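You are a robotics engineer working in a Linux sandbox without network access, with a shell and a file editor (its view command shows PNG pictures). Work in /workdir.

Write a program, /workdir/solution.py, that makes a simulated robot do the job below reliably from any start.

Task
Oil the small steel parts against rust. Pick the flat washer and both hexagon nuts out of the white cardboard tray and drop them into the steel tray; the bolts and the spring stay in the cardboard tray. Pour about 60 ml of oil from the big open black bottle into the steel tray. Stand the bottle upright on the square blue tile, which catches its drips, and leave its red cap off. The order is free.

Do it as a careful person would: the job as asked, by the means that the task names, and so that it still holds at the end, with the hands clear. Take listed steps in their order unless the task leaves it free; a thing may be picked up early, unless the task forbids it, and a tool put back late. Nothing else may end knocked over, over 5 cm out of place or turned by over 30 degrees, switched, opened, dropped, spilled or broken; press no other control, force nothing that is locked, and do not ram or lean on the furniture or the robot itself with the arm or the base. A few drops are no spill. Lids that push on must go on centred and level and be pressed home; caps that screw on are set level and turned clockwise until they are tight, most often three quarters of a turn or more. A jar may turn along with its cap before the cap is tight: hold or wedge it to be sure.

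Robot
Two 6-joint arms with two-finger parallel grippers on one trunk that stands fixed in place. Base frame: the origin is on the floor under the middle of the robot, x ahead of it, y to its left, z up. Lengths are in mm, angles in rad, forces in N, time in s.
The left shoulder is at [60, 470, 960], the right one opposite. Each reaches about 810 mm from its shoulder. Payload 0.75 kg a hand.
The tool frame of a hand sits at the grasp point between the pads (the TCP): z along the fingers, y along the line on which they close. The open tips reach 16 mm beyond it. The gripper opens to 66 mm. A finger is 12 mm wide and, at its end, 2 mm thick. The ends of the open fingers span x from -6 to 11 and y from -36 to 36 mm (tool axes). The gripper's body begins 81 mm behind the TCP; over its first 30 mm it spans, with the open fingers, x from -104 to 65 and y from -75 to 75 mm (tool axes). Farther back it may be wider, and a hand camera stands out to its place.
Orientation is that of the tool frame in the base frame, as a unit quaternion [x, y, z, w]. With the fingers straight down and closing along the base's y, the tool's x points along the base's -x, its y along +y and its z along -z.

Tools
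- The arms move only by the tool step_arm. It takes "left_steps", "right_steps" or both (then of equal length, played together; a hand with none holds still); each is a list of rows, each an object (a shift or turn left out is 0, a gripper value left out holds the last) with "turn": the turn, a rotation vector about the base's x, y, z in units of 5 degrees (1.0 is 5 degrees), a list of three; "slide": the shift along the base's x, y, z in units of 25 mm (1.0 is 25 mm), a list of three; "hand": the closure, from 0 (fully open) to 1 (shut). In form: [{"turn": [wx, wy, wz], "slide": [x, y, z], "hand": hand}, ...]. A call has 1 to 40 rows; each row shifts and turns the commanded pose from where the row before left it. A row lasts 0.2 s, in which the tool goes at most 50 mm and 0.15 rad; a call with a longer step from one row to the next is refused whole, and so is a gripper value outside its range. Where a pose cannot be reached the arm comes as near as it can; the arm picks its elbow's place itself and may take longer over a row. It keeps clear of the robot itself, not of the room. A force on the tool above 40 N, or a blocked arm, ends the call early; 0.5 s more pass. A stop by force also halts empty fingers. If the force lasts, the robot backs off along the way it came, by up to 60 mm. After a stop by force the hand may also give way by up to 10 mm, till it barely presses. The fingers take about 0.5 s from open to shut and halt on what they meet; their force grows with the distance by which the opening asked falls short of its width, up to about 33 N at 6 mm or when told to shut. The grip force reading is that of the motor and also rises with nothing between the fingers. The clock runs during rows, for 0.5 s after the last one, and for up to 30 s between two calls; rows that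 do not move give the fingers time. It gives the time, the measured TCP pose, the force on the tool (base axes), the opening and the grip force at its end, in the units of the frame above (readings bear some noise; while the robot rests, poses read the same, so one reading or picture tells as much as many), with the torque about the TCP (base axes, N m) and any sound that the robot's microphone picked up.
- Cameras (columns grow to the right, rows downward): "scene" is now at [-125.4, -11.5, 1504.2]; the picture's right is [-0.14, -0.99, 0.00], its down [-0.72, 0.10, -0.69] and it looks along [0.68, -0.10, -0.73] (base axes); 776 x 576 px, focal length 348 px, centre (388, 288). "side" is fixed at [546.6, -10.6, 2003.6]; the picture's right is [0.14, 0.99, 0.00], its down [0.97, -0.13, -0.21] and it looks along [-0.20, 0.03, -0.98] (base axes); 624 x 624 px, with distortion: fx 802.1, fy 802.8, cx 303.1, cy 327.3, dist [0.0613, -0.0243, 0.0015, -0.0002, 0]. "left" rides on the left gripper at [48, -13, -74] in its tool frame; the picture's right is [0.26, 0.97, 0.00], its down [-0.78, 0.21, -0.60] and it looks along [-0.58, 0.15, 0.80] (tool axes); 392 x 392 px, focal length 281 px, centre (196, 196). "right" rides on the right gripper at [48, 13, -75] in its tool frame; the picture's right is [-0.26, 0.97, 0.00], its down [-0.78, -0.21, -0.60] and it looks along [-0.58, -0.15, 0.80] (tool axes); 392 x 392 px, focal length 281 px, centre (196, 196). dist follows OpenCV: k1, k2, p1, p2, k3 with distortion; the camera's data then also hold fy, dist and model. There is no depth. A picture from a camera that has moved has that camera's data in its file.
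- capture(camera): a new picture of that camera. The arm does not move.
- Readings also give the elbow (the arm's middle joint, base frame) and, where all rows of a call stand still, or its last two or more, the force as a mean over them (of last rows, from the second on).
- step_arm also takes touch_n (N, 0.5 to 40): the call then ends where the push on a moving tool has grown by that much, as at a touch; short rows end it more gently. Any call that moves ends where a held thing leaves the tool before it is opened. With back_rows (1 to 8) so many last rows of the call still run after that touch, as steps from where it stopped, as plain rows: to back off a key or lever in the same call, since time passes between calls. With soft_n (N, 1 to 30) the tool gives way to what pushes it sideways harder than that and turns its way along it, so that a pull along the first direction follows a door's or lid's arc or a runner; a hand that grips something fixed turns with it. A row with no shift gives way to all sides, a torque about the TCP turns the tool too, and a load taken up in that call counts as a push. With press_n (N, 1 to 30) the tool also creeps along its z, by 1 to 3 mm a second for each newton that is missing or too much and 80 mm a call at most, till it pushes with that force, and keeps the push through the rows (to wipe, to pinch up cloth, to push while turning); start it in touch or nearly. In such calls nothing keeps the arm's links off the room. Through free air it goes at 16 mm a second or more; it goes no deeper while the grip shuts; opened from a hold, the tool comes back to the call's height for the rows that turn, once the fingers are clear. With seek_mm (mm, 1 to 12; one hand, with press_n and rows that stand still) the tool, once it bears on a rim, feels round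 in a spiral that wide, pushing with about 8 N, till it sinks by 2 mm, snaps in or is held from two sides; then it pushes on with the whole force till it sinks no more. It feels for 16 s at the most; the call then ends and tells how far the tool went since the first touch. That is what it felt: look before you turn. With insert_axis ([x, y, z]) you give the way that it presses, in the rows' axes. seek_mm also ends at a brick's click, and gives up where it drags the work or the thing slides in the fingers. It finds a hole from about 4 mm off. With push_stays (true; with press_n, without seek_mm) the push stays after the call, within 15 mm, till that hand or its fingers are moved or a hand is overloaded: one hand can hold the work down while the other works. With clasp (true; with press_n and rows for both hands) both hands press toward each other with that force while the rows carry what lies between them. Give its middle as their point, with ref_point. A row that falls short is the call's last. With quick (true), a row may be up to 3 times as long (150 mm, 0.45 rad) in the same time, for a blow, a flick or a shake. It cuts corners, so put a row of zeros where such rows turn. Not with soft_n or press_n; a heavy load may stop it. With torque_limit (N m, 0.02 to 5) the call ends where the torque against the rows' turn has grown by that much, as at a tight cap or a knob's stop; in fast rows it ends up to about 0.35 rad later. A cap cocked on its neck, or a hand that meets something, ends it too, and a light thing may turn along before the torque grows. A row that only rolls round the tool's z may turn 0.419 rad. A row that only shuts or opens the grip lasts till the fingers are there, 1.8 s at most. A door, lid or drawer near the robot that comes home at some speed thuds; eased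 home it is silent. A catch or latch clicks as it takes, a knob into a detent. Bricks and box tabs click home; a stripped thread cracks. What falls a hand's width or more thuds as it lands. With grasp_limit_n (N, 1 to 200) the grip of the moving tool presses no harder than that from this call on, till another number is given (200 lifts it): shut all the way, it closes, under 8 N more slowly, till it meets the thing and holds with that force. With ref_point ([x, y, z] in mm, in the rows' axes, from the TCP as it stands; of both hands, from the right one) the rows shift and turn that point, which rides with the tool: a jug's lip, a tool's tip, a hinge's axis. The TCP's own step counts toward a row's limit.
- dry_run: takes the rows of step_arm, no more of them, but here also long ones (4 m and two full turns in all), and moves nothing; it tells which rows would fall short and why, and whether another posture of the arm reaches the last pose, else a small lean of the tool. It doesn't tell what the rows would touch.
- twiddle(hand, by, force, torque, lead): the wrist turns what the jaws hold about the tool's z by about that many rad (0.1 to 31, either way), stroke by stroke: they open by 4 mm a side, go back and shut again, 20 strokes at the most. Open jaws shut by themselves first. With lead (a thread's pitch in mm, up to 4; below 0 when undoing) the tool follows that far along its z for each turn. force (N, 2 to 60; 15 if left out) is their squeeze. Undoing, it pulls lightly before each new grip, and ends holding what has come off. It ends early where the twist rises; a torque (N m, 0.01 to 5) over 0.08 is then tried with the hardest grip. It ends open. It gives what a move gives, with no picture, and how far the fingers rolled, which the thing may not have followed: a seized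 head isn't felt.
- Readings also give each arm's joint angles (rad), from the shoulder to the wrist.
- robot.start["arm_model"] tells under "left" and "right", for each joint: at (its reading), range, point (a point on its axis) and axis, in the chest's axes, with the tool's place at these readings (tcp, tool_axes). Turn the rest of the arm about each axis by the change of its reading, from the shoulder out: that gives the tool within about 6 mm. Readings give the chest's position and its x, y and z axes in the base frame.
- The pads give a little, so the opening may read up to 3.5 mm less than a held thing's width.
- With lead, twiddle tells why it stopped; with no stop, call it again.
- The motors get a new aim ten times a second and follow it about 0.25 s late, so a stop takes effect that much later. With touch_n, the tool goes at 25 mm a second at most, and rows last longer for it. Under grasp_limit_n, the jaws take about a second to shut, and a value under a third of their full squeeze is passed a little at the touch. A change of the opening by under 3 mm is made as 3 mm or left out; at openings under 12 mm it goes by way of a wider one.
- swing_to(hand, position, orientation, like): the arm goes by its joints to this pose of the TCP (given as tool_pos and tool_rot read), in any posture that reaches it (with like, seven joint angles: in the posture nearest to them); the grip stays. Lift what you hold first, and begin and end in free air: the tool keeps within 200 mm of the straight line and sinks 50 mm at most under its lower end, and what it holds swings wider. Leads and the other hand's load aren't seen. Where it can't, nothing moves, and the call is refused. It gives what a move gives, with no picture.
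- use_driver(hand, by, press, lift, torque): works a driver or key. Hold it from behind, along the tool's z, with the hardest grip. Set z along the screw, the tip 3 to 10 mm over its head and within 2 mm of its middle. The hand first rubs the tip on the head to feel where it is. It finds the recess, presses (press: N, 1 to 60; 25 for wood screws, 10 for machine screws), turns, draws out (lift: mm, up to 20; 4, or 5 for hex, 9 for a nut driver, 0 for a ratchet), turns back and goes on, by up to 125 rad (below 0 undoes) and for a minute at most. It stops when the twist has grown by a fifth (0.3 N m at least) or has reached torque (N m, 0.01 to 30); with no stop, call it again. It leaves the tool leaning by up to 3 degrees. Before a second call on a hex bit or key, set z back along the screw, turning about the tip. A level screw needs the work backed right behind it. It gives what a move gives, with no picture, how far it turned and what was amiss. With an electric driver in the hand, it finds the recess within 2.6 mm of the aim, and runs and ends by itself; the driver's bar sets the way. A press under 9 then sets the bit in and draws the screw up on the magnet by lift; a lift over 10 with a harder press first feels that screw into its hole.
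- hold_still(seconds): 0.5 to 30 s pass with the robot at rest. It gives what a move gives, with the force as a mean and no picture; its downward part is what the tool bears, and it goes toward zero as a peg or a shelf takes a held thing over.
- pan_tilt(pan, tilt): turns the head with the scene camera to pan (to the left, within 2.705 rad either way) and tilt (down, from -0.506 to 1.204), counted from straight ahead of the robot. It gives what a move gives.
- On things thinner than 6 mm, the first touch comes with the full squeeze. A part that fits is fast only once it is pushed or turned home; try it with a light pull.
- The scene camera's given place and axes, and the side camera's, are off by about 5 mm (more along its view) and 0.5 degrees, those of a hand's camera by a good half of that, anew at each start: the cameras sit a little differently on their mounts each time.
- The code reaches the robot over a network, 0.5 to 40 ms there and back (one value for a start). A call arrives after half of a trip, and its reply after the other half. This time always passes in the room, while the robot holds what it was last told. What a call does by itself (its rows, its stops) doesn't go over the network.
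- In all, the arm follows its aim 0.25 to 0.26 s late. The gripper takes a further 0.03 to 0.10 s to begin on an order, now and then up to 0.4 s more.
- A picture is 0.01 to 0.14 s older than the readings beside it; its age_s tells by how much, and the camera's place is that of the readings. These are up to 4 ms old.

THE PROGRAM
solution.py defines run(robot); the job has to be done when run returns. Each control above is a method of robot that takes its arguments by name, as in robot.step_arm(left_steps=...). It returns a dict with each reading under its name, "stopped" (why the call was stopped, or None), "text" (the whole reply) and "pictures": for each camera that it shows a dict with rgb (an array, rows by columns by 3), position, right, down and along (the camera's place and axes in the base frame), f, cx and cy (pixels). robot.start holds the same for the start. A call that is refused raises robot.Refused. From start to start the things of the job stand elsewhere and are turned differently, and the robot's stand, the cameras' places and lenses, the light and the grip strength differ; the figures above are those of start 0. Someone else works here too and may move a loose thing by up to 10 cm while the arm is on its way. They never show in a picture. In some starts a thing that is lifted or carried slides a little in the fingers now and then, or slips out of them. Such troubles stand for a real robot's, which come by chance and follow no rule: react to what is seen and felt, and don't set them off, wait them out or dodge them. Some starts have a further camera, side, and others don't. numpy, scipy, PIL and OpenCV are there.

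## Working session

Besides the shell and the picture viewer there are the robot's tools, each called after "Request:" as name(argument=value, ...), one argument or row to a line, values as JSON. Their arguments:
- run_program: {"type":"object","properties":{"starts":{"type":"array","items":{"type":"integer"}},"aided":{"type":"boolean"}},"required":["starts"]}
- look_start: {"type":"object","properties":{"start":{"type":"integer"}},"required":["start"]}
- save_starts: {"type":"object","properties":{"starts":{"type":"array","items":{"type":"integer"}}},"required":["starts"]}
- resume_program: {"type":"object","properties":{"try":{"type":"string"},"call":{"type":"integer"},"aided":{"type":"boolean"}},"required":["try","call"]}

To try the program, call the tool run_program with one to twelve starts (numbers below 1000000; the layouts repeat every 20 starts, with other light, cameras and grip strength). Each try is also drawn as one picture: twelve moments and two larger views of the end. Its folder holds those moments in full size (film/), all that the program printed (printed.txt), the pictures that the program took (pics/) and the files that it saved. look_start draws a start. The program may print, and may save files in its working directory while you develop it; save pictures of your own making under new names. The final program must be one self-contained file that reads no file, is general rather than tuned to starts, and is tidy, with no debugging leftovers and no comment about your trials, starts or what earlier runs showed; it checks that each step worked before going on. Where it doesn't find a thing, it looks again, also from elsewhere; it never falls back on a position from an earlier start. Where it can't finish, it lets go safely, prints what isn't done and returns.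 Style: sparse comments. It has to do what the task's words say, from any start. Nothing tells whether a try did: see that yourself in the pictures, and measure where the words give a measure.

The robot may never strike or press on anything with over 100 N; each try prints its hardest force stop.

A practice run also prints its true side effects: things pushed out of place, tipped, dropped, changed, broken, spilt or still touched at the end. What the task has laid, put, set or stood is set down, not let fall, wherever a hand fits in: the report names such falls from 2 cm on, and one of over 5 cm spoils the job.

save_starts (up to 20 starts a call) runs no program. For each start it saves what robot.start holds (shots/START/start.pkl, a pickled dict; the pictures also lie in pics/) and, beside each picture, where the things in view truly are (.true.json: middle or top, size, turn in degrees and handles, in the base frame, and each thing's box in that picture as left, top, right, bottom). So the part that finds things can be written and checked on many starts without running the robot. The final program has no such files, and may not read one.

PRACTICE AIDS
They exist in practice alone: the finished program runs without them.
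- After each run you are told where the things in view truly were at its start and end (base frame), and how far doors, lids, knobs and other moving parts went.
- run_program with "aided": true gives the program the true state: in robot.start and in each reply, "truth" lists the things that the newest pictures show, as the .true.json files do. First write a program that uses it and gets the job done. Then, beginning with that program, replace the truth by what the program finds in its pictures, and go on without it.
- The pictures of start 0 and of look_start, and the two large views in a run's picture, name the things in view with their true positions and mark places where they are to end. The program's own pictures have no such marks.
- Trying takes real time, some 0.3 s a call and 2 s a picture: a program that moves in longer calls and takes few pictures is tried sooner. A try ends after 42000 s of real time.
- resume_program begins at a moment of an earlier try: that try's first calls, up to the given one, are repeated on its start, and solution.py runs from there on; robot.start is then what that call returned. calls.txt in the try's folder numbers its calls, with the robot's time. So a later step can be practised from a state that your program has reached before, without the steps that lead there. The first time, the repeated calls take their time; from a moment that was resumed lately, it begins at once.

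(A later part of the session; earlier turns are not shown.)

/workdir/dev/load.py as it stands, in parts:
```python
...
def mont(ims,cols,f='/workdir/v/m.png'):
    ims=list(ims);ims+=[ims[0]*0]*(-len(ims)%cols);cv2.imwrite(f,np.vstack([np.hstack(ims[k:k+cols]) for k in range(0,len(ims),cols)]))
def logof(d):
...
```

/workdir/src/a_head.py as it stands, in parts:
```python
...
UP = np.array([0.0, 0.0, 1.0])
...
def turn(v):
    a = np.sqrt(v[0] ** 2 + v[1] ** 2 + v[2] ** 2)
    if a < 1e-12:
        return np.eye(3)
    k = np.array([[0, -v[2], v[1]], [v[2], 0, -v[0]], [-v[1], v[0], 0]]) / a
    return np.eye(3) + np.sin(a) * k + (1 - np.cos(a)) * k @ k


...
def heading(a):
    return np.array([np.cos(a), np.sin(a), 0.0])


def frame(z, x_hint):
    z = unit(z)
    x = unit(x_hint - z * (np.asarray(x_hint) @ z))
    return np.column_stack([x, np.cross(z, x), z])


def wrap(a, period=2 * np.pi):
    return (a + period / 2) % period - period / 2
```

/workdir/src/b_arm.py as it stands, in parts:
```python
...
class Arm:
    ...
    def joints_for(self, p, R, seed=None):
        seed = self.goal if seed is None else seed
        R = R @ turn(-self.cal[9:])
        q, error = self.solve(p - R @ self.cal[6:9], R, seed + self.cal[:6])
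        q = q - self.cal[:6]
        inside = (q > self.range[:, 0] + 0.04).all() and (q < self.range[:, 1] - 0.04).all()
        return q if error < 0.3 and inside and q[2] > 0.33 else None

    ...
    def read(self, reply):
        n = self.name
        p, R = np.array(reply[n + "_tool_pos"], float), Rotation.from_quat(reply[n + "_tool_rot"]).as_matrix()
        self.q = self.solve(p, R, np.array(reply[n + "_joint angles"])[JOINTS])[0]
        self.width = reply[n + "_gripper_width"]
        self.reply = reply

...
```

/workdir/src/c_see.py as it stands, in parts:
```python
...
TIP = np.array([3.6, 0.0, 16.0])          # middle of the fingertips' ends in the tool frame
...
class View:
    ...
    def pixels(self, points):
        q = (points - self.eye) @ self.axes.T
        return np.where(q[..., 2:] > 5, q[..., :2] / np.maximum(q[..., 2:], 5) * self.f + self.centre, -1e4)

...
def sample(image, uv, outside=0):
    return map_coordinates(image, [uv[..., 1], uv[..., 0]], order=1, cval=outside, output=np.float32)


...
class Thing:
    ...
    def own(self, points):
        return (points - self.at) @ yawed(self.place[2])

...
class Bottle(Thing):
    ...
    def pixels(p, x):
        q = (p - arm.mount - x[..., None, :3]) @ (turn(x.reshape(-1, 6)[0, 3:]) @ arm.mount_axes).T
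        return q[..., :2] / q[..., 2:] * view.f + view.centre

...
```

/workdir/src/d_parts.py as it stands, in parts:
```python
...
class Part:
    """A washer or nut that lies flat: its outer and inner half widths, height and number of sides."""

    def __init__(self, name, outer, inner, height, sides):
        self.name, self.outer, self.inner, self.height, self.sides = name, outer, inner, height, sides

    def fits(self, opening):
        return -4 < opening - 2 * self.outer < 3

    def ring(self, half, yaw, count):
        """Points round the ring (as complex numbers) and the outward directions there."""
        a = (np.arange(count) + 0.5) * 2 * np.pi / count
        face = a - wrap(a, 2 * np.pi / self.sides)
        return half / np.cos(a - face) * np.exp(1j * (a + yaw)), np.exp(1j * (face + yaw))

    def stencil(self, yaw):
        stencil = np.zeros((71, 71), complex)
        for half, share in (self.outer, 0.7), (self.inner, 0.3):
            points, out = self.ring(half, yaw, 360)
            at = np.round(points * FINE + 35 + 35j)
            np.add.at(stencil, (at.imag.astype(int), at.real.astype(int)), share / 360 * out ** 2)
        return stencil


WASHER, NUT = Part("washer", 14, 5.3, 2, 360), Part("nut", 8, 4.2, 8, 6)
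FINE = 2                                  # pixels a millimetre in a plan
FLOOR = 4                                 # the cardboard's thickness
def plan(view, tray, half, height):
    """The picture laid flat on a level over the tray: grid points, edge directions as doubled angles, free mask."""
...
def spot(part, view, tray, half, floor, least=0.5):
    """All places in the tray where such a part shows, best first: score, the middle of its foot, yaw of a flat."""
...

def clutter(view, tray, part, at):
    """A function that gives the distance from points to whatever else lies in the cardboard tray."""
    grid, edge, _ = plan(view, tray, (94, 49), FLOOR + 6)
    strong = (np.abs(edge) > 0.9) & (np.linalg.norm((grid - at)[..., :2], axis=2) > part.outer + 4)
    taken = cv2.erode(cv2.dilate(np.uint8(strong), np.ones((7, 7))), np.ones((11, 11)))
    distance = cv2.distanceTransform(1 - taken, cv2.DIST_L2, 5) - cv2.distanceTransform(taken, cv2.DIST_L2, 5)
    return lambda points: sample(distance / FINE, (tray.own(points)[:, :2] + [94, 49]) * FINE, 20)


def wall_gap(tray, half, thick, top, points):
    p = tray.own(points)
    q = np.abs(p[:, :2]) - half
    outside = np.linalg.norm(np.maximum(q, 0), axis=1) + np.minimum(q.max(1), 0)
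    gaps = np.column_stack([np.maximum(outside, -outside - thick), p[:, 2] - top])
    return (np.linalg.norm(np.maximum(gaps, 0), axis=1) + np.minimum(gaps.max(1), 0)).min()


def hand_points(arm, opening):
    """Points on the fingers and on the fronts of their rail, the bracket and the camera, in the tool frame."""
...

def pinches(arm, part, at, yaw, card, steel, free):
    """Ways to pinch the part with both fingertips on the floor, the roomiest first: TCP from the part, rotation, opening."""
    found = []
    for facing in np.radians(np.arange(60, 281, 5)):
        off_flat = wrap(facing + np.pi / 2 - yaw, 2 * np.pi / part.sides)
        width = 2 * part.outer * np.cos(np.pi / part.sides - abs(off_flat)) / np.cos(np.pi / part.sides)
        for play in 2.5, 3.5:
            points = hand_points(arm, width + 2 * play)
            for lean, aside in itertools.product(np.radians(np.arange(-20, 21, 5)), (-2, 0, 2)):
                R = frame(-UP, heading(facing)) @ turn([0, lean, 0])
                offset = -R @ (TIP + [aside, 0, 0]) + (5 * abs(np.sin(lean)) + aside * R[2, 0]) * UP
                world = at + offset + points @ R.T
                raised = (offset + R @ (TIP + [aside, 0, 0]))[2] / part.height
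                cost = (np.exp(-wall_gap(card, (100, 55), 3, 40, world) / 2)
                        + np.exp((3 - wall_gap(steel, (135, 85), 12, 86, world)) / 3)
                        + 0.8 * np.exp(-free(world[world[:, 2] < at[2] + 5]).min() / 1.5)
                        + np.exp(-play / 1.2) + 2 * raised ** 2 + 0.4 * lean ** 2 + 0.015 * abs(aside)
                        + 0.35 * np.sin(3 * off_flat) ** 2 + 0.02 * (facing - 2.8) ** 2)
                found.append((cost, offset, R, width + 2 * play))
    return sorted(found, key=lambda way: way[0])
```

```bash
cd /workdir; cat dev/dbg.py dev/load.py dev/sh.py dev/mk.sh dev/e8.py dev/e5.py
```

```text
import pickle
np.set_printoptions(precision=1, suppress=True, linewidth=160)
LOG=[];OUT=open('out.txt','w',buffering=1)
def say(*a): print(*a,file=OUT)
def truth(r,name):
    return [t for t in r['truth'] if name in t['name']][0]
def note(a,tag):
    (p,R),(g,Q)=a.pose(),a.pose(a.goal);L=a.reply
    say(f"{tag:8s} t={L['clock']:.1f} {a.name[0]} p={p} err={p-g} {np.degrees(rotvec(R@Q.T))} F={np.array(L[a.name+'_force'])} w={a.width} q={np.round(a.q,2).tolist()} {L['stopped'] or ''}")
def cap(robot,c,tag='',arms=()):
    r=robot.capture(camera=c); LOG.append((tag,c,r,[(a.name,a.q.copy(),a.width,a.reply['clock']) for a in arms])); return r
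def save(): pickle.dump(LOG,open('log.pkl','wb'))
def look_pose(a,C,T,roll=0):
    C=np.array(C,float); d=unit(np.array(T,float)-C)
    R=turn(d*roll)@frame(d,[0,0,-1])@frame(a.mount_axes[2],[1,0,0]).T
    return C-R@a.mount,R
def down(deg): return frame([0,0,-1],heading(np.radians(deg)))
VIEWS=[]
_shot,_head=Bench.shot,Bench.head
def _keep(self,v,tag):
    VIEWS.append(dict(tag=TAG[0],cam=tag,rgb=np.uint8(v.rgb),f=v.f,centre=v.centre,q=getattr(v,'q',None),opening=getattr(v,'opening',None),given=getattr(v,'given',None),clock=max(self.left.reply['clock'],self.right.reply['clock']),places=[t.place.copy() for t in self.things],qs=(self.left.q.copy(),self.right.q.copy())));return v
TAG=['']
Bench.shot=lambda self,arm:_keep(self,_shot(self,arm),arm.name)
Bench.head=lambda self:_keep(self,_head(self),'scene')
def dump(b):
    arms={a.name:{k:v for k,v in a.__dict__.items() if k!='robot'} for a in(b.left,b.right)}
    pickle.dump(dict(views=VIEWS,arms=arms,places=[t.place for t in b.things],head_error=b.head_error,log=LOG),open('log.pkl','wb'))
def report(b):
    for a in(b.left,b.right): say(a.name,np.degrees(a.cal[:6]),a.cal[6:9],np.degrees(a.cal[9:]),a.mount)
    say(b.head_error[:3],np.degrees(b.head_error[3:]),[np.r_[t.place[:2],np.degrees(t.place[2])] for t in b.things])
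import pickle,sys,json,glob,time,os
for _f in sorted(glob.glob('/workdir/src/[a-e]_*.py')): exec(compile(open(_f).read(),_f,'exec'))
np.set_printoptions(precision=2, suppress=True, linewidth=200)
def start(s): return pickle.load(open(f'/workdir/shots/{s}/start.pkl','rb'))
def rob(s): return type('R',(),dict(start=start(s)))
def true(s,name):
    for f in glob.glob(f'/workdir/shots/{s%20}/pics/*.true.json'):
        for t in json.load(open(f))['things']:
            if name in t['name']: return np.array([*t['centre'][:2],np.radians(t['yaw'])])
TN={'blue tile':'wall tile','cardboard tray':'cardboard parts','steel tray':'steel parts','oil bottle':'motor oil'}
def OFF(s): return np.array([50,50,0] if s%20==0 else [0,50,0] if s%20 in(4,5,9) else [0,0,0])
def perr(th,s):
    t=true(s,TN[th.name])
    if 'tray' in th.name: t=np.array([330,80,np.radians(-84)] if 'card' in th.name else [490,80,0.])+OFF(s)
    e=th.place-t;e[2]=np.degrees(wrap(e[2],th.period));return e
def draw(v,things,others=(),s=1):
    m=cv2.resize(np.uint8(255*(v.rgb[...,::-1]/255)**.7),None,fx=s,fy=s,interpolation=cv2.INTER_CUBIC)
    for t in things:
        for u in t.marks(v,others,90)[1]: cv2.circle(m,tuple(np.int32((u+.5)*s)),1,(0,255,255),-1)
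    return m
def mont(ims,cols,f='/workdir/v/m.png'):
    ims=list(ims);ims+=[ims[0]*0]*(-len(ims)%cols);cv2.imwrite(f,np.vstack([np.hstack(ims[k:k+cols]) for k in range(0,len(ims),cols)]))
def logof(d):
    L=pickle.load(open(glob.glob(f'/workdir/runs/{d}/log.pkl')[0],'rb'));A={}
    for n,dd in L['arms'].items(): A[n]=Arm.__new__(Arm);A[n].__dict__.update(dd)
    T=make_things()
    for t,p in zip(T,L['places']): t.place[:]=p
    V=[]
    for r in L['views']:
        pic=dict(rgb=r['rgb'],f=r['f'],cx=r['centre'][0]+.5,cy=r['centre'][1]+.5)
        if r['cam']=='scene':
            pic.update(position=r['given'][0],right=r['given'][1][0],down=r['given'][1][1],along=r['given'][1][2]);v=View(pic,error=L['head_error'])
        else:
            a=A[r['cam']];a.q,a.width=r['q'],r['opening'];v=View(pic,a)
        v.tag,v.cam,v.clock,v.places,v.qs=r['tag'],r['cam'],r['clock'],r['places'],r['qs'];V.append(v)
    return A,T,V,L
def plot(series,w=392,h=260,title=''):
    m=np.full((h,w,3),255,np.uint8);X=np.concatenate([s[0] for s in series]);Y=np.concatenate([s[1] for s in series])
    x0,x1,y0,y1=X.min(),X.max()+1e-9,Y.min(),Y.max()+1e-9
    px=lambda x,y:np.int32(np.column_stack([25+(np.asarray(x)-x0)/(x1-x0)*(w-35),h-20-(np.asarray(y)-y0)/(y1-y0)*(h-40)]))
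    for lo,hi,k in((x0,x1,0),(y0,y1,1)):
        st=10**np.floor(np.log10((hi-lo)/2));st*=1 if (hi-lo)/st<8 else 2 if (hi-lo)/st<14 else 5
        for t in np.arange(np.ceil(lo/st)*st,hi,st):
            p=px([t,t],[y0,y1]) if k==0 else px([x0,x1],[t,t]);cv2.line(m,tuple(p[0]),tuple(p[1]),(220,220,220));cv2.putText(m,f'{t:g}',tuple(p[0]+([-8,14] if k==0 else [-24,4])),0,.35,(0,0,0))
    for x,y,c,line in series:
        p=px(x,y)
        if line: cv2.polylines(m,[p],False,c,1,cv2.LINE_AA)
        for u in p: cv2.circle(m,tuple(u),2,c,-1)
    cv2.putText(m,title,(30,13),0,.45,(0,0,0));return m
exec(open('/workdir/dev/load.py').read())
A,T,V,L=logof(sys.argv[1]);V=[v for v in V if v.tag.startswith(sys.argv[2])];sl=eval('np.s_['+(sys.argv[4] if len(sys.argv)>4 else ':')+']')
ims=[]
for v in V[sl]:
    m=cv2.resize(np.uint8(v.rgb[...,::-1]),(300,300),interpolation=cv2.INTER_AREA);cv2.putText(m,f'{v.tag} {v.clock:.0f}',(3,14),0,.5,(0,255,255));ims.append(m)
mont(ims,int(sys.argv[3]))
#!/bin/bash
cd /workdir; cat src/[a-f]_*.py dev/dbg.py "$@" > solution.py; python3 -m pyflakes solution.py 2>/dev/null | head; python3 -c "import ast;ast.parse(open('solution.py').read())"
def run(robot):
    b=Bench(robot);l,r=b.left,b.right
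    try:
        b.survey();report(b);note(l,'done')
        TAG[0]='parts'
        l.follow(l.swing(l.joints_for(*l.looking(b.card.at+[-50,20,290],b.card.at,np.radians(170)))))
        b.move_parts()
        TAG[0]='steel'
        l.follow(l.line(*l.looking(b.steel.at+[-140,0,260],b.steel.at+[-60,0,44],np.radians(150))),rest=1);note(l,'steel');b.shot(l)
        l.follow(l.line(*l.looking(b.card.at+[-50,20,290],b.card.at,np.radians(170))))
        b.park(l)
        b.head()
    except Trouble as e: say('TROUBLE',e)
    finally: dump(b)
def pour_pose(lip,al,psi,phi,th,zg=112):
    RB=yawed(psi)@turn([0,th,0])@yawed(-phi)
    o=lip-RB@(np.array([0,0,223])+17*heading(phi))
    Rt=frame([np.cos(al),0,-np.sin(al)],[0,0,-1])
    return o+RB@[-6,0,zg],RB@Rt
def run(robot):
    r=Arm(robot,'right');l=Arm(robot,'left')
    r.cal=np.r_[np.radians([2.02,0.67,-0.69,-5.78,0.24,-1.65]),-4.64,4.67,2.17,np.radians([-0.28,0.17,0.12])]
    l.cal=np.r_[np.radians([-0.14,-0.24,0.51,1.93,-1.98,-3.44]),2.53,2.19,-6.2,np.radians([0.23,0.47,0.12])]
    try:
        b=truth(robot.start,'motor oil');c=np.array(b['centre']);c[2]=910
        yaw=np.radians(41);al=np.radians(35)
        p,R=look_pose(l,[330,190,1190],[600,0,954])
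        h=np.array([0,-0.45,1.33,0,2.05,0]);l.play(l.swing(h)+l.swing(h+[1,0,0,0,0,0],h));l.play(l.line(p,R),rest=1);note(l,'watch')
        cap(robot,'left','w',[l,r])
        Rt=yawed(yaw)@frame([np.cos(al),0,-np.sin(al)],[0,0,-1])
        g=c+yawed(yaw)@[-6,0,112]
        pre=g-heading(yaw)*90
        r.play(r.line(pre+[0,0,110],Rt));note(r,'above')
        r.play(r.line(pre,Rt),rest=1);note(r,'pre');r.settle();note(r,'pre2')
        cap(robot,'right','pre',[l,r])
        r.play(r.line(g,Rt,10),rest=1);note(r,'in');r.settle();note(r,'in2')
        cap(robot,'right','in',[l,r])
        r.grip(0);note(r,'grip')
        t=cap(robot,'scene','grip',[l,r]);say(truth(t,'motor oil'))
        r.load=6
        r.play(r.line(g+[0,0,90],Rt,10),rest=1);note(r,'lift');r.settle();note(r,'lift2')
        t=cap(robot,'scene','lift',[l,r]);say(truth(t,'motor oil'))
        psi=np.radians(135);phi=np.radians(90)
        lip=np.array([450,65,1115.])
        for th,lp in ((0,[470,-110,1230]),(20,[470,-40,1200]),(40,[455,30,1150]),(50,lip)):
            r.play(r.line(*pour_pose(np.array(lp,float),al,psi,phi,np.radians(th)),15),rest=1);note(r,'t%d'%th)
        for th in [54,70,80,85]+list(range(88,124,2)):
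            lip[2]=np.interp(th,[50,90,110],[1140,1070,1040])
            r.play(r.line(*pour_pose(lip,al,psi,phi,np.radians(th)),6),rest=1);note(r,'t%d'%th)
            t=cap(robot,'left','t%d'%th,[l,r])
            if th%6==0: t=cap(robot,'scene','t%d'%th,[l,r]);say(truth(t,'motor oil'),truth(t,'steel parts'))
        r.play(r.line(*pour_pose(np.array([450,65,1090.]),al,psi,phi,np.radians(80)),15),rest=1);note(r,'back')
        cap(robot,'left','back',[l,r]);cap(robot,'scene','back',[l,r]);cap(robot,'side','back',[l,r])
    finally: save()
```

```bash
cd /workdir; python3 dev/sh.py 012_start3 parts 6 ":24"; cat runs/012_start3/out.txt | cut -c1-200 | head -70
```

```text
met [1.0, 1.0, 1.0, 1.0, 1.0, 0.99, 1.0, 0.99, 1.0, 1.0, 1.0]
0.1511310267784869
0.22386202188973006
left [-0.1  0.2 -0.2  0.6  0.8  1.2] [-0.2  0.5 -0.9] [-0.3  0.1 -0. ] [ 50.  -14.6 -72.3]
right [ 0.6  0.1 -0.1 -2.1  1.4 -2. ] [-0.4  0.4  1. ] [ 0.4  0.1 -0. ] [ 45.9  12.6 -72.2]
[-0.9  0.9  9.5] [-0.1  0.3 -0.2] [array([ 342.3, -199.6,  -11.3]), array([326.5,  78.6,  96. ]), array([486.,  79., 180.]), array([ 506.5, -107. ,  106.9])]
done     t=70.0 l p=[ 193.3  334.  1253.3] err=[-1.6  4.4  0.7] [ 0.3 -0.5  0.7] F=[ 5.6 -4.9  7.8] w=66.1 q=[0.8, -0.46, 1.34, -0.01, 2.05, 0.01] 
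TROUBLE the left arm cannot reach [ 321.   34. 1064.]Traceback (most recent call last):
  File "/workdir/dev/sh.py", line 6, in <module>
    mont(ims,int(sys.argv[3]))
    ~~~~^^^^^^^^^^^^^^^^^^^^^^
  File "<string>", line 22, in mont
IndexError: list index out of range
```

View /workdir/v/m.png

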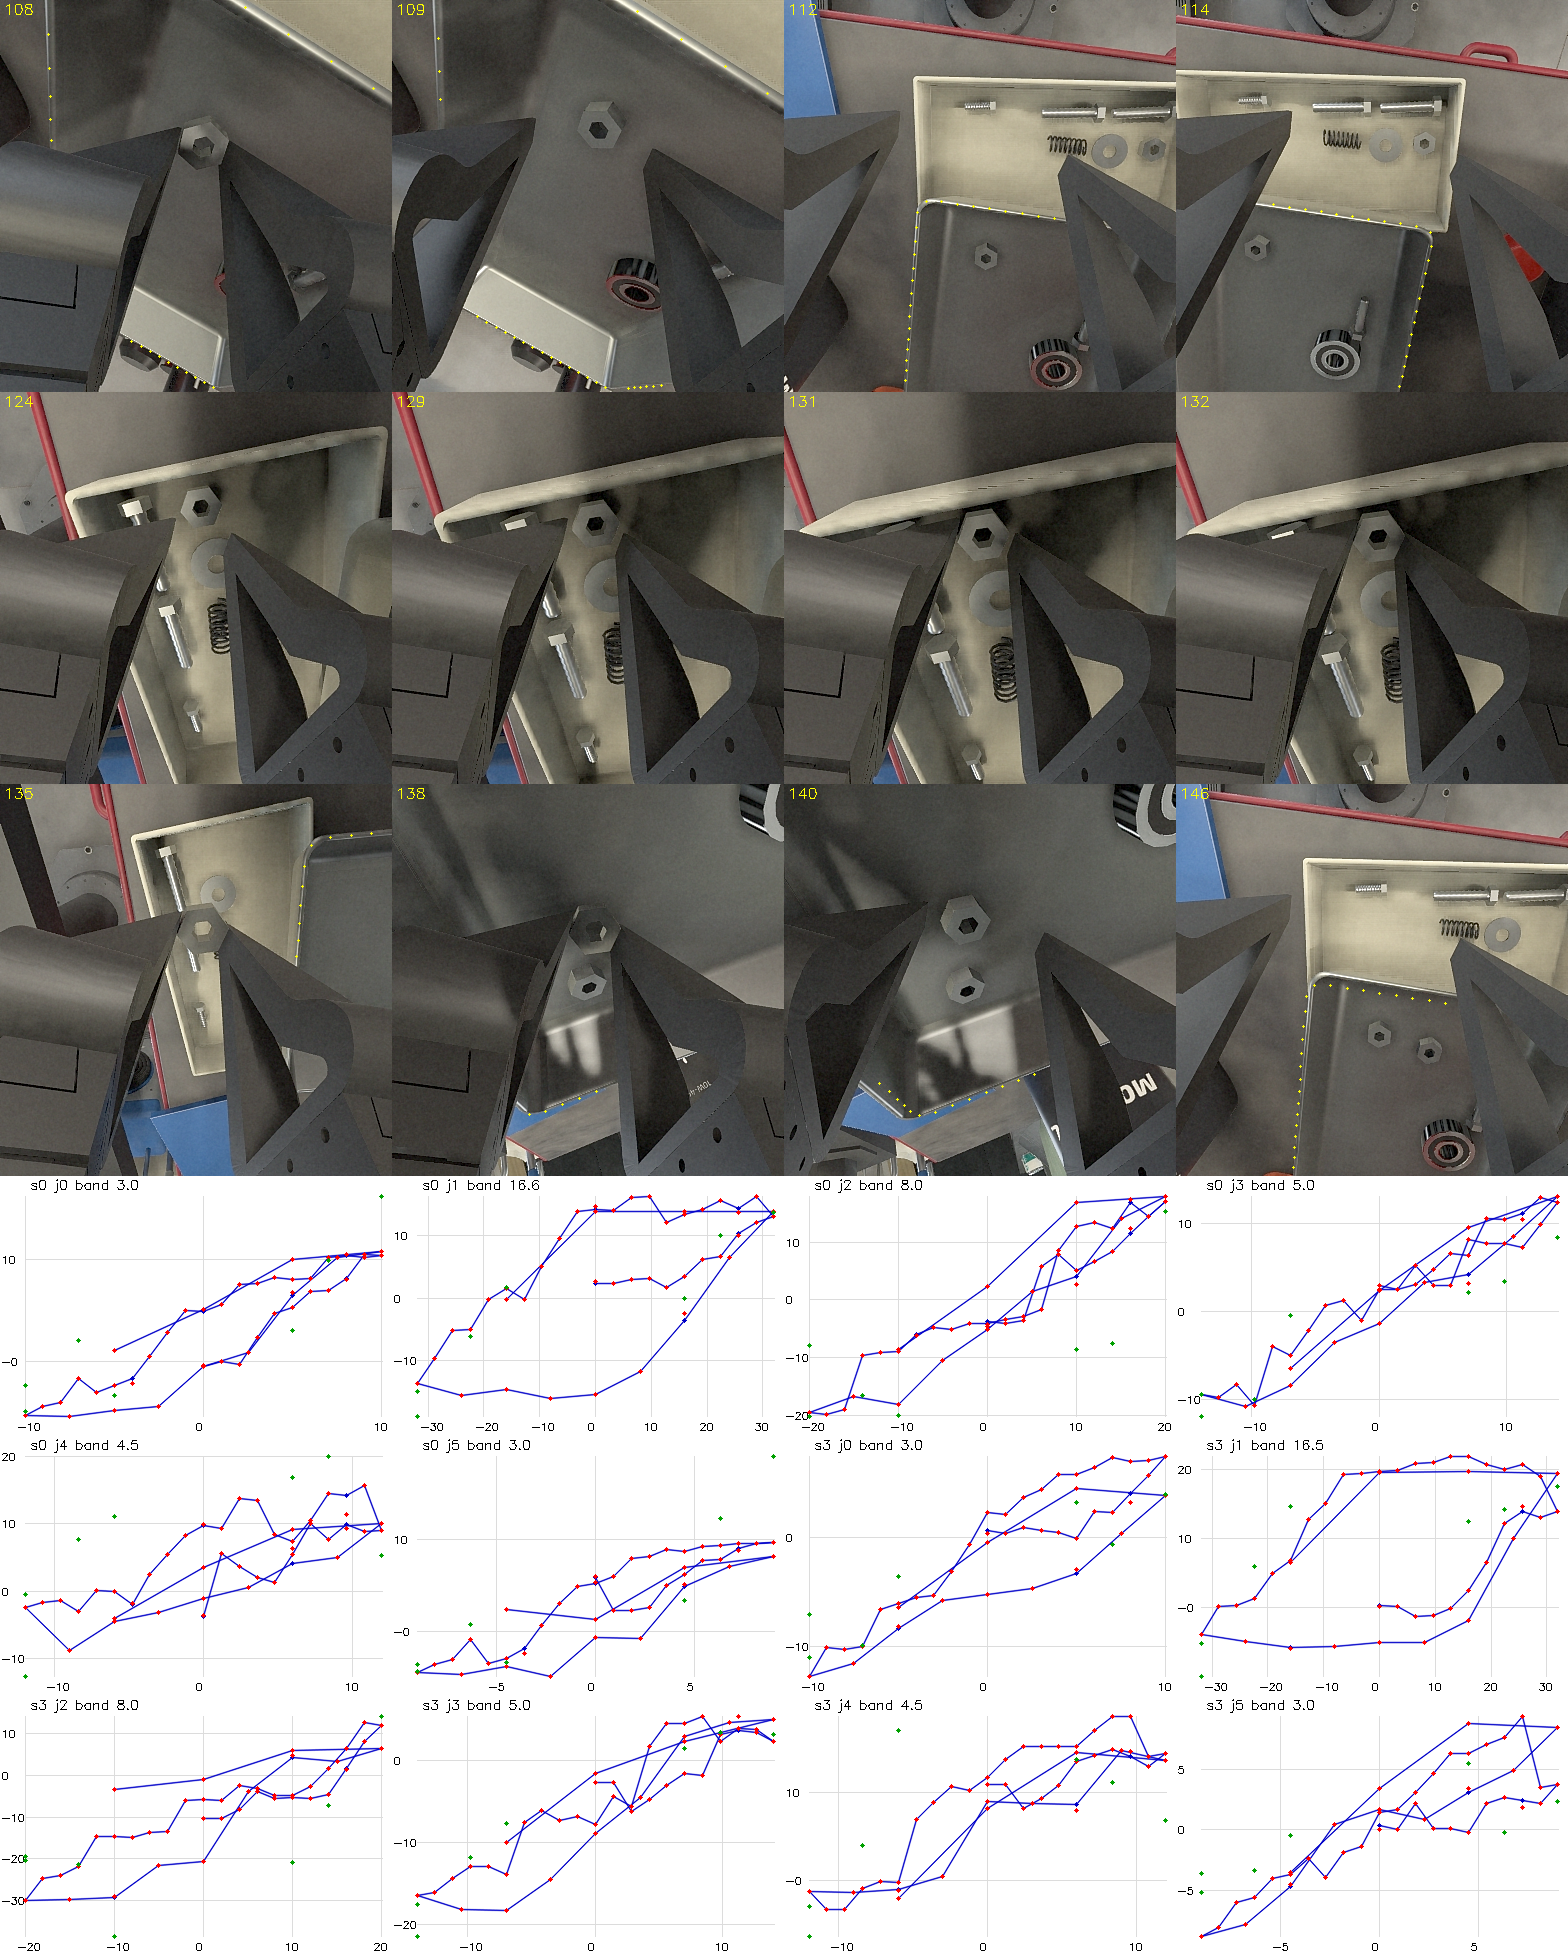

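```bash
cd /workdir; cat dev/t8.py; cut -c1-190 runs/012_start0/out.txt | sed -n 6,75p
```

```text
exec(open('/workdir/dev/load.py').read())
ims=[]
for s in (0,3,4,8):
    A,T,V,L=logof(f'011_start{s}');a=A['left'];card,steel=T[1:3]
    LV=[v for v in V if v.cam=='left'];H=[v for v in V if v.cam=='scene']
    p0=steel.place-card.place;t0=time.time();sc=sharpen(steel,LV[:5]+H[1:2],14,T);print(s,sc,p0[:2],(steel.place-card.place)[:2],np.degrees(wrap(steel.place[2],np.pi)),time.time()-t0)
    for part in(WASHER,NUT):
        for sc,at,yaw in spot(part,LV[4],card,(100,55),4):
            t0=time.time();free=clutter(LV[5],card,part,at);W=pinches(a,part,at,yaw,card,steel,free);c,off,R,op=W[0]
            w=at+off+hand_points(a,op)@R.T
            print('  ',part.name,f'cost {c:.2f} facing {np.degrees(np.arctan2(R[1,0],R[0,0]))%360:.0f} z {R[:,2]} op {op:.1f} card {wall_gap(card,(100,55),3,40,w):.1f} steel {wall_gap(steel,(135,85),12,86,w):.1f} parts {free(w[w[:,2]<919]).min():.1f}',a.joints_for(at+off,R,LV[5].q),round(time.time()-t0,1))
            grid,e,fr=plan(LV[4],card,(100,55),8);uv=LV[4].pixels(grid);m=np.uint8(np.dstack([sample(LV[4].rgb[...,c],uv) for c in(2,1,0)]))
            m[(free(grid.reshape(-1,3))<0).reshape(m.shape[:2]),2]=255
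            for u in (card.own(w[w[:,2]<919])[:,:2]+[100,55])*2: cv2.circle(m,tuple(np.int32(u)),1,(0,255,0),-1)
            ims.append(m)
mont(ims,3)
[ 2.3 -1.5 -2.4] [-0.1 -0.6  0.2] [array([ 365.4, -125.1,  101.9]), array([381. , 129.4,  95.5]), array([540. , 128.1, 179.5]), array([542.4, -86.8,  31.3])]
done     t=71.0 l p=[ 203.4  331.3 1258.8] err=[-2.   4.4  4.6] [-0.6 -0.6  0.7] F=[ 2.3 -0.2 -0.9] w=66.1 q=[0.8, -0.46, 1.32, -0.0, 2.06, 0.01] 
[(np.float32(0.85), 'nut', array([347.1, 100.1, 914. ])), (np.float32(0.84), 'nut', array([365.4, 208.3, 914. ])), (np.float32(0.91), 'washer', array([370.8, 177.7, 914. ]))]
pinch nut [347.1 100.1 914. ] 0.4 -175.0 [ -8.7  -0.8 -99.6] 21.1
hover    t=93.0 l p=[358.2  99.1 966.9] err=[ 1.4 -1.8  4.9] [-0.2 -0.6  0.1] F=[-2.1  4.8 -7.2] w=21.2 q=[0.83, 0.45, 1.25, 0.14, 1.51, 0.88] 
seen [array([ 0. , -0.5,  0. ])]
near     t=98.3 l p=[355.  100.1 942.9] err=[-0.3 -0.2 -0.1] [-0.2  0.2  0. ] F=[-9.7 13.3 -1.2] w=21.2 q=[0.83, 0.46, 1.32, 0.15, 1.44, 0.87] 
down     t=100.1 l p=[354.9  98.4 931. ] err=[ 0.9 -1.7  3. ] [ 0.  -0.4 -0.1] F=[ 1.7 -1.3  9.5] w=20.9 q=[0.83, 0.47, 1.34, 0.14, 1.4, 0.87] 
height 1.0
grip     t=101.5 l p=[354.9  98.4 930.5] err=[ 0.9 -1.7  2.5] [ 0.  -0.4 -0.1] F=[ 3.  -4.  12.2] w=17.4 q=[0.83, 0.47, 1.34, 0.14, 1.4, 0.87] 
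lifted   t=104.2 l p=[ 366.7  101.2 1050.4] err=[ 1.7  0.  -4.1] [0.4 0.4 0.3] F=[-15.9  16.1 -10.1] w=17.4 q=[0.81, 0.49, 0.9, 0.15, 1.83, 0.89] 
drop     t=107.8 l p=[458.7  95.9 985.8] err=[-0.1 -2.6  1.1] [-0.6  0.1 -0.1] F=[ 2.6 -0.9  5.8] w=17.4 q=[0.71, 0.4, 1.31, 0.09, 1.07, 0.83] 
[(np.float32(0.85), 'nut', array([365.4, 208.3, 914. ])), (np.float32(0.91), 'washer', array([370.3, 177.6, 914. ]))]
pinch nut [365.4 208.3 914. ] 1.07 70.0 [  5.9  16.3 -98.5] 21.7
hover    t=123.8 l p=[361.  195.5 960.9] err=[ 0.3  0.2 -0.6] [0.3 0.1 0.1] F=[-10.5  11.   -4.4] w=21.8 q=[0.78, 0.25, 1.58, -0.09, 1.43, -1.14] 
seen [array([-0.5, -0. ,  0. ])]
near     t=129.1 l p=[361.  199.1 941.6] err=[-0.2  0.7 -1.3] [ 0.1 -0.2 -0.2] F=[-10.7  10.5  -2.3] w=21.8 q=[0.78, 0.26, 1.64, -0.1, 1.36, -1.13] 
down     t=130.8 l p=[364.4 200.2 930.7] err=[ 2.3 -0.6  2.7] [-0.3 -0.3  0. ] F=[ 2.8 -1.6  9.4] w=21.5 q=[0.77, 0.27, 1.66, -0.1, 1.32, -1.13] 
height 0.7
grip     t=132.1 l p=[364.8 200.2 930.2] err=[ 2.7 -0.6  2.2] [-0.4 -0.3  0. ] F=[ 4.2 -5.2 11.6] w=17.4 q=[0.77, 0.27, 1.66, -0.09, 1.31, -1.13] 
lifted   t=134.9 l p=[ 351.1  180.6 1050.1] err=[-3.6  0.6 -3. ] [ 0.3  0.7 -0.1] F=[-11.3  12.5  -7.2] w=17.4 q=[0.82, 0.23, 1.3, -0.08, 1.73, -1.15] 
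drop     t=138.4 l p=[456.8 129.5 980.7] err=[ 2.9  0.1 -3.5] [ 0.2  0.5 -0.3] F=[ 1.6 -1.7  5.9] w=17.4 q=[0.67, 0.33, 1.42, 0.07, 1.04, -1.38] 
[(np.float32(0.9), 'washer', array([370.3, 178.1, 914. ]))]
pinch washer [370.3 178.1 914. ] 0.71 180.0 [  8.7  -0.  -99.6] 33.0
hover    t=156.0 l p=[368.9 179.3 961.9] err=[-0.8  1.1 -0.6] [ 0.6  0.1 -0.1] F=[-10.   10.8  -3.9] w=33.1 q=[0.75, 0.21, 1.63, 0.01, 1.27, 0.73] 
seen [array([ 0.6, -0.9,  0. ])]
near     t=161.2 l p=[374.2 179.  938. ] err=[1.7 1.8 0.4] [ 0.3 -0.3  0.4] F=[ 8.5 -7.9 -2. ] w=33.1 q=[0.74, 0.24, 1.67, 0.0, 1.19, 0.74] 
down     t=162.6 l p=[373.1 176.7 932.4] err=[-0.2 -0.5  3.7] [-0.4 -0.5 -0.5] F=[-2.8  4.8  5.2] w=32.8 q=[0.74, 0.24, 1.69, 0.01, 1.16, 0.72] 
height 1.7
grip     t=163.9 l p=[373.4 177.2 932.5] err=[ 0.2 -0.   3.8] [-0.2 -0.5 -0.5] F=[1.2 1.  8.4] w=0.0 q=[0.74, 0.24, 1.68, 0.01, 1.17, 0.73] 
lifted   t=168.0 l p=[ 361.8  176.  1054.2] err=[-0.3 -1.2 -1. ] [0.  0.5 0. ] F=[-0.1  1.1 -7.7] w=33.1 q=[0.76, 0.16, 1.38, 0.02, 1.56, 0.73] 
[(np.float32(0.85), 'washer', array([372.5, 155.2, 914. ]))]
pinch washer [372.5 155.2 914. ] 1.46 -145.0 [ 28.   19.6 -94. ] 33.0
hover    t=181.8 l p=[364.  149.2 962.6] err=[0.6 0.4 0.6] [ 0.2 -0.4 -0.4] F=[  8.7 -11.8  -0.5] w=33.1 q=[0.93, 0.29, 1.55, -0.3, 1.34, 1.6] 
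seen [array([-0.9, -0.6,  0. ])]
near     t=187.3 l p=[369.7 153.1 944.3] err=[ 0.3 -0.   5.7] [-0.5 -0.3 -0. ] F=[-4.5  1.2 31.3] w=33.1 q=[0.91, 0.3, 1.59, -0.29, 1.27, 1.61] 
down     t=188.4 l p=[371.8 152.8 945.2] err=[0. 0. 0.] [0. 0. 0.] F=[ 0.9 -0.6  1.4] w=33.1 q=[0.91, 0.3, 1.59, -0.3, 1.26, 1.61] stopped in row 3 (left hand): the force on the tool passed 
height 13.2
lifted   t=191.9 l p=[ 338.9  124.3 1047.1] err=[ 2.5 -5.7 -2.3] [ 0.1  0.6 -0.2] F=[ 1.   0.8 -6.8] w=33.1 q=[1.01, 0.28, 1.27, -0.27, 1.64, 1.57] 
[(np.float32(0.86), 'washer', array([372.9, 156.3, 914. ]))]
pinch washer [372.9 156.3 914. ] 1.6 160.0 [ 24.3  -8.9 -96.6] 33.0
hover    t=205.8 l p=[364.6 161.7 962.7] err=[0.1 2.4 0.1] [ 0.8 -0.3 -0.1] F=[0.  0.9 2. ] w=33.1 q=[0.82, 0.14, 1.74, -0.08, 1.06, 0.49] 
seen [array([-0.9, -0.6,  0. ])]
near     t=211.1 l p=[367.2 155.2 940.2] err=[-2.4 -1.3  1.8] [ 0.   0.2 -0.3] F=[-12.7   8.7  10. ] w=33.3 q=[0.81, 0.18, 1.77, -0.07, 0.99, 0.49] 
down     t=212.4 l p=[371.  156.9 931.3] err=[-0.7  1.1  1.6] [ 0.3 -0.3 -0.5] F=[-1.6 -4.3 23.6] w=33.1 q=[0.81, 0.19, 1.78, -0.08, 0.96, 0.49] 
height -0.4
grip     t=213.9 l p=[373.6 157.4 933. ] err=[1.8 1.6 3.3] [-0.2 -1.  -0.3] F=[ 0.1 -3.1 21.2] w=0.0 q=[0.8, 0.19, 1.78, -0.09, 0.95, 0.49] 
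lifted   t=218.0 l p=[ 351.9  164.9 1035.8] err=[ 11.   -2.1 -16.7] [2.2 1.4 2. ] F=[ 0.8  0.5 -7.8] w=33.1 q=[0.83, 0.08, 1.56, -0.07, 1.34, 0.51] 
[(np.float32(0.91), 'washer', array([375. , 171.1, 914. ]))]
pinch washer [375.  171.1 914. ] 0.28 180.0 [ 17.4  -0.  -98.5] 35.0
hover    t=229.3 l p=[372.  171.4 963. ] err=[-0.1  0.3  0.2] [ 0.1 -0.1 -0.1] F=[-11.    9.1  -2.9] w=35.1 q=[0.78, 0.19, 1.66, -0.06, 1.2, 0.79] 
seen [array([-0.9, -1.1,  0. ])]
near     t=234.5 l p=[374.8 168.8 936.4] err=[-0.8 -1.2 -1.8] [-0.2  0.2  0.1] F=[ 12.6 -11.8   0.1] w=35.1 q=[0.78, 0.23, 1.69, -0.06, 1.12, 0.8] 
down     t=235.9 l p=[376.5 170.2 931.4] err=[-0.6  0.2  2.1] [ 0.  -0.3 -0.4] F=[ 0.9 -3.1  8.3] w=35.1 q=[0.78, 0.24, 1.71, -0.07, 1.1, 0.8] 
height 0.1
grip     t=237.2 l p=[378.2 170.9 931.2] err=[1.1 0.9 1.9] [-0.  -0.6 -0.4] F=[ 3.6 -4.6 10.1] w=25.8 q=[0.78, 0.24, 1.71, -0.07, 1.09, 0.8] 
lifted   t=240.0 l p=[ 361.6  165.7 1052.9] err=[ 6.5 -4.3 -1.5] [-0.  -0.2  0.9] F=[ 1.2  0.7 -7.9] w=25.8 q=[0.81, 0.14, 1.42, -0.06, 1.48, 0.8] 
drop     t=243.8 l p=[487.4 106.1 982.1] err=[-1.3  3.6 -2.7] [ 0.6 -0.1 -0.4] F=[ 4.6 -4.7  5.5] w=25.8 q=[0.67, 0.46, 1.22, 0.07, 1.11, 0.63] 
done 3
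TROUBLE the left arm cannot reach [ 444.  122. 1082.]
```

```bash
cd /workdir; python3 - <<'E'
import re
s=open('src/d_parts.py').read()
a=s.index('def clutter');b=s.index('def wall_gap')
s=s[:a]+'''def clutter(view, tray, low):
    """A function that gives the distance from points to what lies in the cardboard tray, but for the (foot, part) in low."""
    grid, edge, _ = plan(view, tray, (94, 49), FLOOR + 6)
    strong = np.abs(edge) > 0.9
    for at, part in low:
        strong &= np.linalg.norm((grid - at)[..., :2], axis=2) > part.outer + 4
    taken = cv2.erode(cv2.dilate(np.uint8(strong), np.ones((7, 7))), np.ones((11, 11)))
    distance = cv2.distanceTransform(1 - taken, cv2.DIST_L2, 5) - cv2.distanceTransform(taken, cv2.DIST_L2, 5)
    return lambda points: sample(distance / FINE, (tray.own(points)[:, :2] + [94, 49]) * FINE, 20)


'''+s[b:]
a=s.index('def pinches')
s=s[:a]+'''def pinches(arm, part, at, yaw, card, steel, free):
    """Ways to pinch the part with both fingertips low beside it, the roomiest first: cost, TCP from the part, rotation, opening."""
    found = []
    for facing in np.radians(np.arange(60, 281, 5)):
        off_flat = wrap(facing + np.pi / 2 - yaw, 2 * np.pi / part.sides)
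        width = 2 * part.outer * np.cos(np.pi / part.sides - abs(off_flat)) / np.cos(np.pi / part.sides)
        for play in 2, 2.5, 3.5:
            points = hand_points(arm, width + 2 * play)
            for lean, aside in itertools.product(np.radians(np.arange(-25, 26, 5)), (-3.5, -2, 0, 2, 3.5)):
                R = frame(-UP, heading(facing)) @ turn([0, lean, 0])
                raised = 5 * abs(np.sin(lean)) + aside * R[2, 0]
                offset = -R @ (TIP + [aside, 0, 0]) + (raised + part.hold) * UP
                world = at + offset + points @ R.T
                cost = (np.exp(-wall_gap(card, (100, 55), 3, 40, world) / 2)
                        + np.exp((3 - wall_gap(steel, (135, 85), 12, 86, world)) / 3)
                        + 0.8 * np.exp(-free(world[world[:, 2] < at[2] + 13]).min() / 2)
                        + np.exp(-play / 1.2) + 2 * (raised / (part.height - part.hold)) ** 2 + 0.4 * lean ** 2
                        + 0.01 * aside ** 2 + 0.35 * np.sin(3 * off_flat) ** 2 + 0.02 * (facing - 2.8) ** 2)
                found.append((cost, offset, R, width + 2 * play))
    return sorted(found, key=lambda way: way[0])
'''
s=s.replace('''its outer and inner half widths, height and number of sides."""

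    def __init__(self, name, outer, inner, height, sides):
        self.name, self.outer, self.inner, self.height, self.sides = name, outer, inner, height, sides
''','''its outer and inner half widths, height, number of sides and the height to hold it at."""

    def __init__(self, name, outer, inner, height, sides, hold):
        self.name, self.outer, self.inner, self.height, self.sides, self.hold = name, outer, inner, height, sides, hold
''').replace('Part("washer", 14, 5.3, 2, 360), Part("nut", 8, 4.2, 8, 6)','Part("washer", 14, 5.3, 2, 360, 0), Part("nut", 8, 4.2, 8, 6, 2)')
open('src/d_parts.py','w').write(s)
E
cat > dev/t8.py <<'E'
exec(open('/workdir/dev/load.py').read())
A,T,V,L=logof('012_start0');a=A['left'];card,steel=T[1:3]
PV=[v for v in V if v.tag=='parts' and v.opening>60]
print([round(v.clock) for v in PV])
ims=[]
for v,part,k in((PV[0],NUT,0),(PV[3],NUT,0),(PV[5],WASHER,0),(PV[5],WASHER,1),(PV[5],WASHER,2),(PV[4],WASHER,0)):
    hits=spot(part,v,card,(100,55),4);sc,at,yaw=hits[0]
    low=[(at,part)]+[(h[1],WASHER) for h in spot(WASHER,v,card,(100,55),4)]
    t0=time.time();free=clutter(v,card,low);W=pinches(a,part,at,yaw,card,steel,free)
    F=lambda R:np.degrees(np.arctan2(R[1,0],R[0,0]))%360
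    for _ in range(k): f0=F(W[0][2]);W=[w for w in W if abs(F(w[2])-f0)>25]
    c,off,R,op=W[0]
    w=at+off+hand_points(a,op)@R.T
    print('  ',part.name,f'cost {c:.2f} facing {F(R):.0f} z {R[:,2]} tip {off+R@TIP} op {op:.1f} card {wall_gap(card,(100,55),3,40,w):.1f} steel {wall_gap(steel,(135,85),12,86,w):.1f} parts {free(w[w[:,2]<927]).min():.1f}',a.joints_for(at+off,R,v.q),round(time.time()-t0,1))
    grid,e,fr=plan(v,card,(100,55),10);uv=v.pixels(grid);m=np.uint8(np.dstack([sample(v.rgb[...,c],uv) for c in(2,1,0)]))
    m[(free(grid.reshape(-1,3))<0).reshape(m.shape[:2]),2]=255
    m=cv2.resize(m,None,fx=2,fy=2,interpolation=cv2.INTER_CUBIC)
    for u in (card.own(w[w[:,2]<927])[:,:2]+[100,55])*4: cv2.circle(m,tuple(np.int32(u)),1,(0,255,0),-1)
    ims.append(m)
mont(ims,2)
E
python3 dev/t8.py
```

```text
[83, 84, 112, 114, 146, 147, 170, 172, 195, 196, 220, 222]
   nut cost 0.77 facing 185 z [-0.09 -0.01 -1.  ] tip [1.98 0.17 2.44] op 20.1 card 7.9 steel 13.3 parts 1.1 [0.83 0.46 1.34 0.15 1.41 0.87] 2.7
   nut cost 1.22 facing 85 z [ 0.01  0.09 -1.  ] tip [0.   0.   2.44] op 22.2 card 3.3 steel 6.0 parts 3.3 [ 0.72  0.25  1.67 -0.    1.3  -0.95] 2.9
   washer cost 1.05 facing 180 z [ 0.09 -0.   -1.  ] tip [-1.99  0.    0.44] op 32.0 card 14.2 steel 12.4 parts 0.6 [0.74 0.25 1.69 0.01 1.17 0.73] 3.1
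   washer cost 1.10 facing 145 z [ 0.35 -0.24 -0.91] tip [ 2.6  -1.82  2.11] op 32.0 card 2.6 steel 12.0 parts 2.9 [ 0.75  0.06  2.   -0.04  0.68  0.18] 3.1
   washer cost 1.78 facing 220 z [ 0.26  0.22 -0.94] tip [2.52 2.11 1.71] op 35.0 card 6.0 steel 3.2 parts 1.3 [ 0.87  0.28  1.66 -0.3   1.25  1.67] 3.1
   washer cost 1.13 facing 215 z [ 0.28  0.2  -0.94] tip [2.69 1.89 1.71] op 35.0 card 6.4 steel 6.8 parts 1.2 [ 0.88  0.26  1.69 -0.3   1.21  1.6 ] 3.1
```

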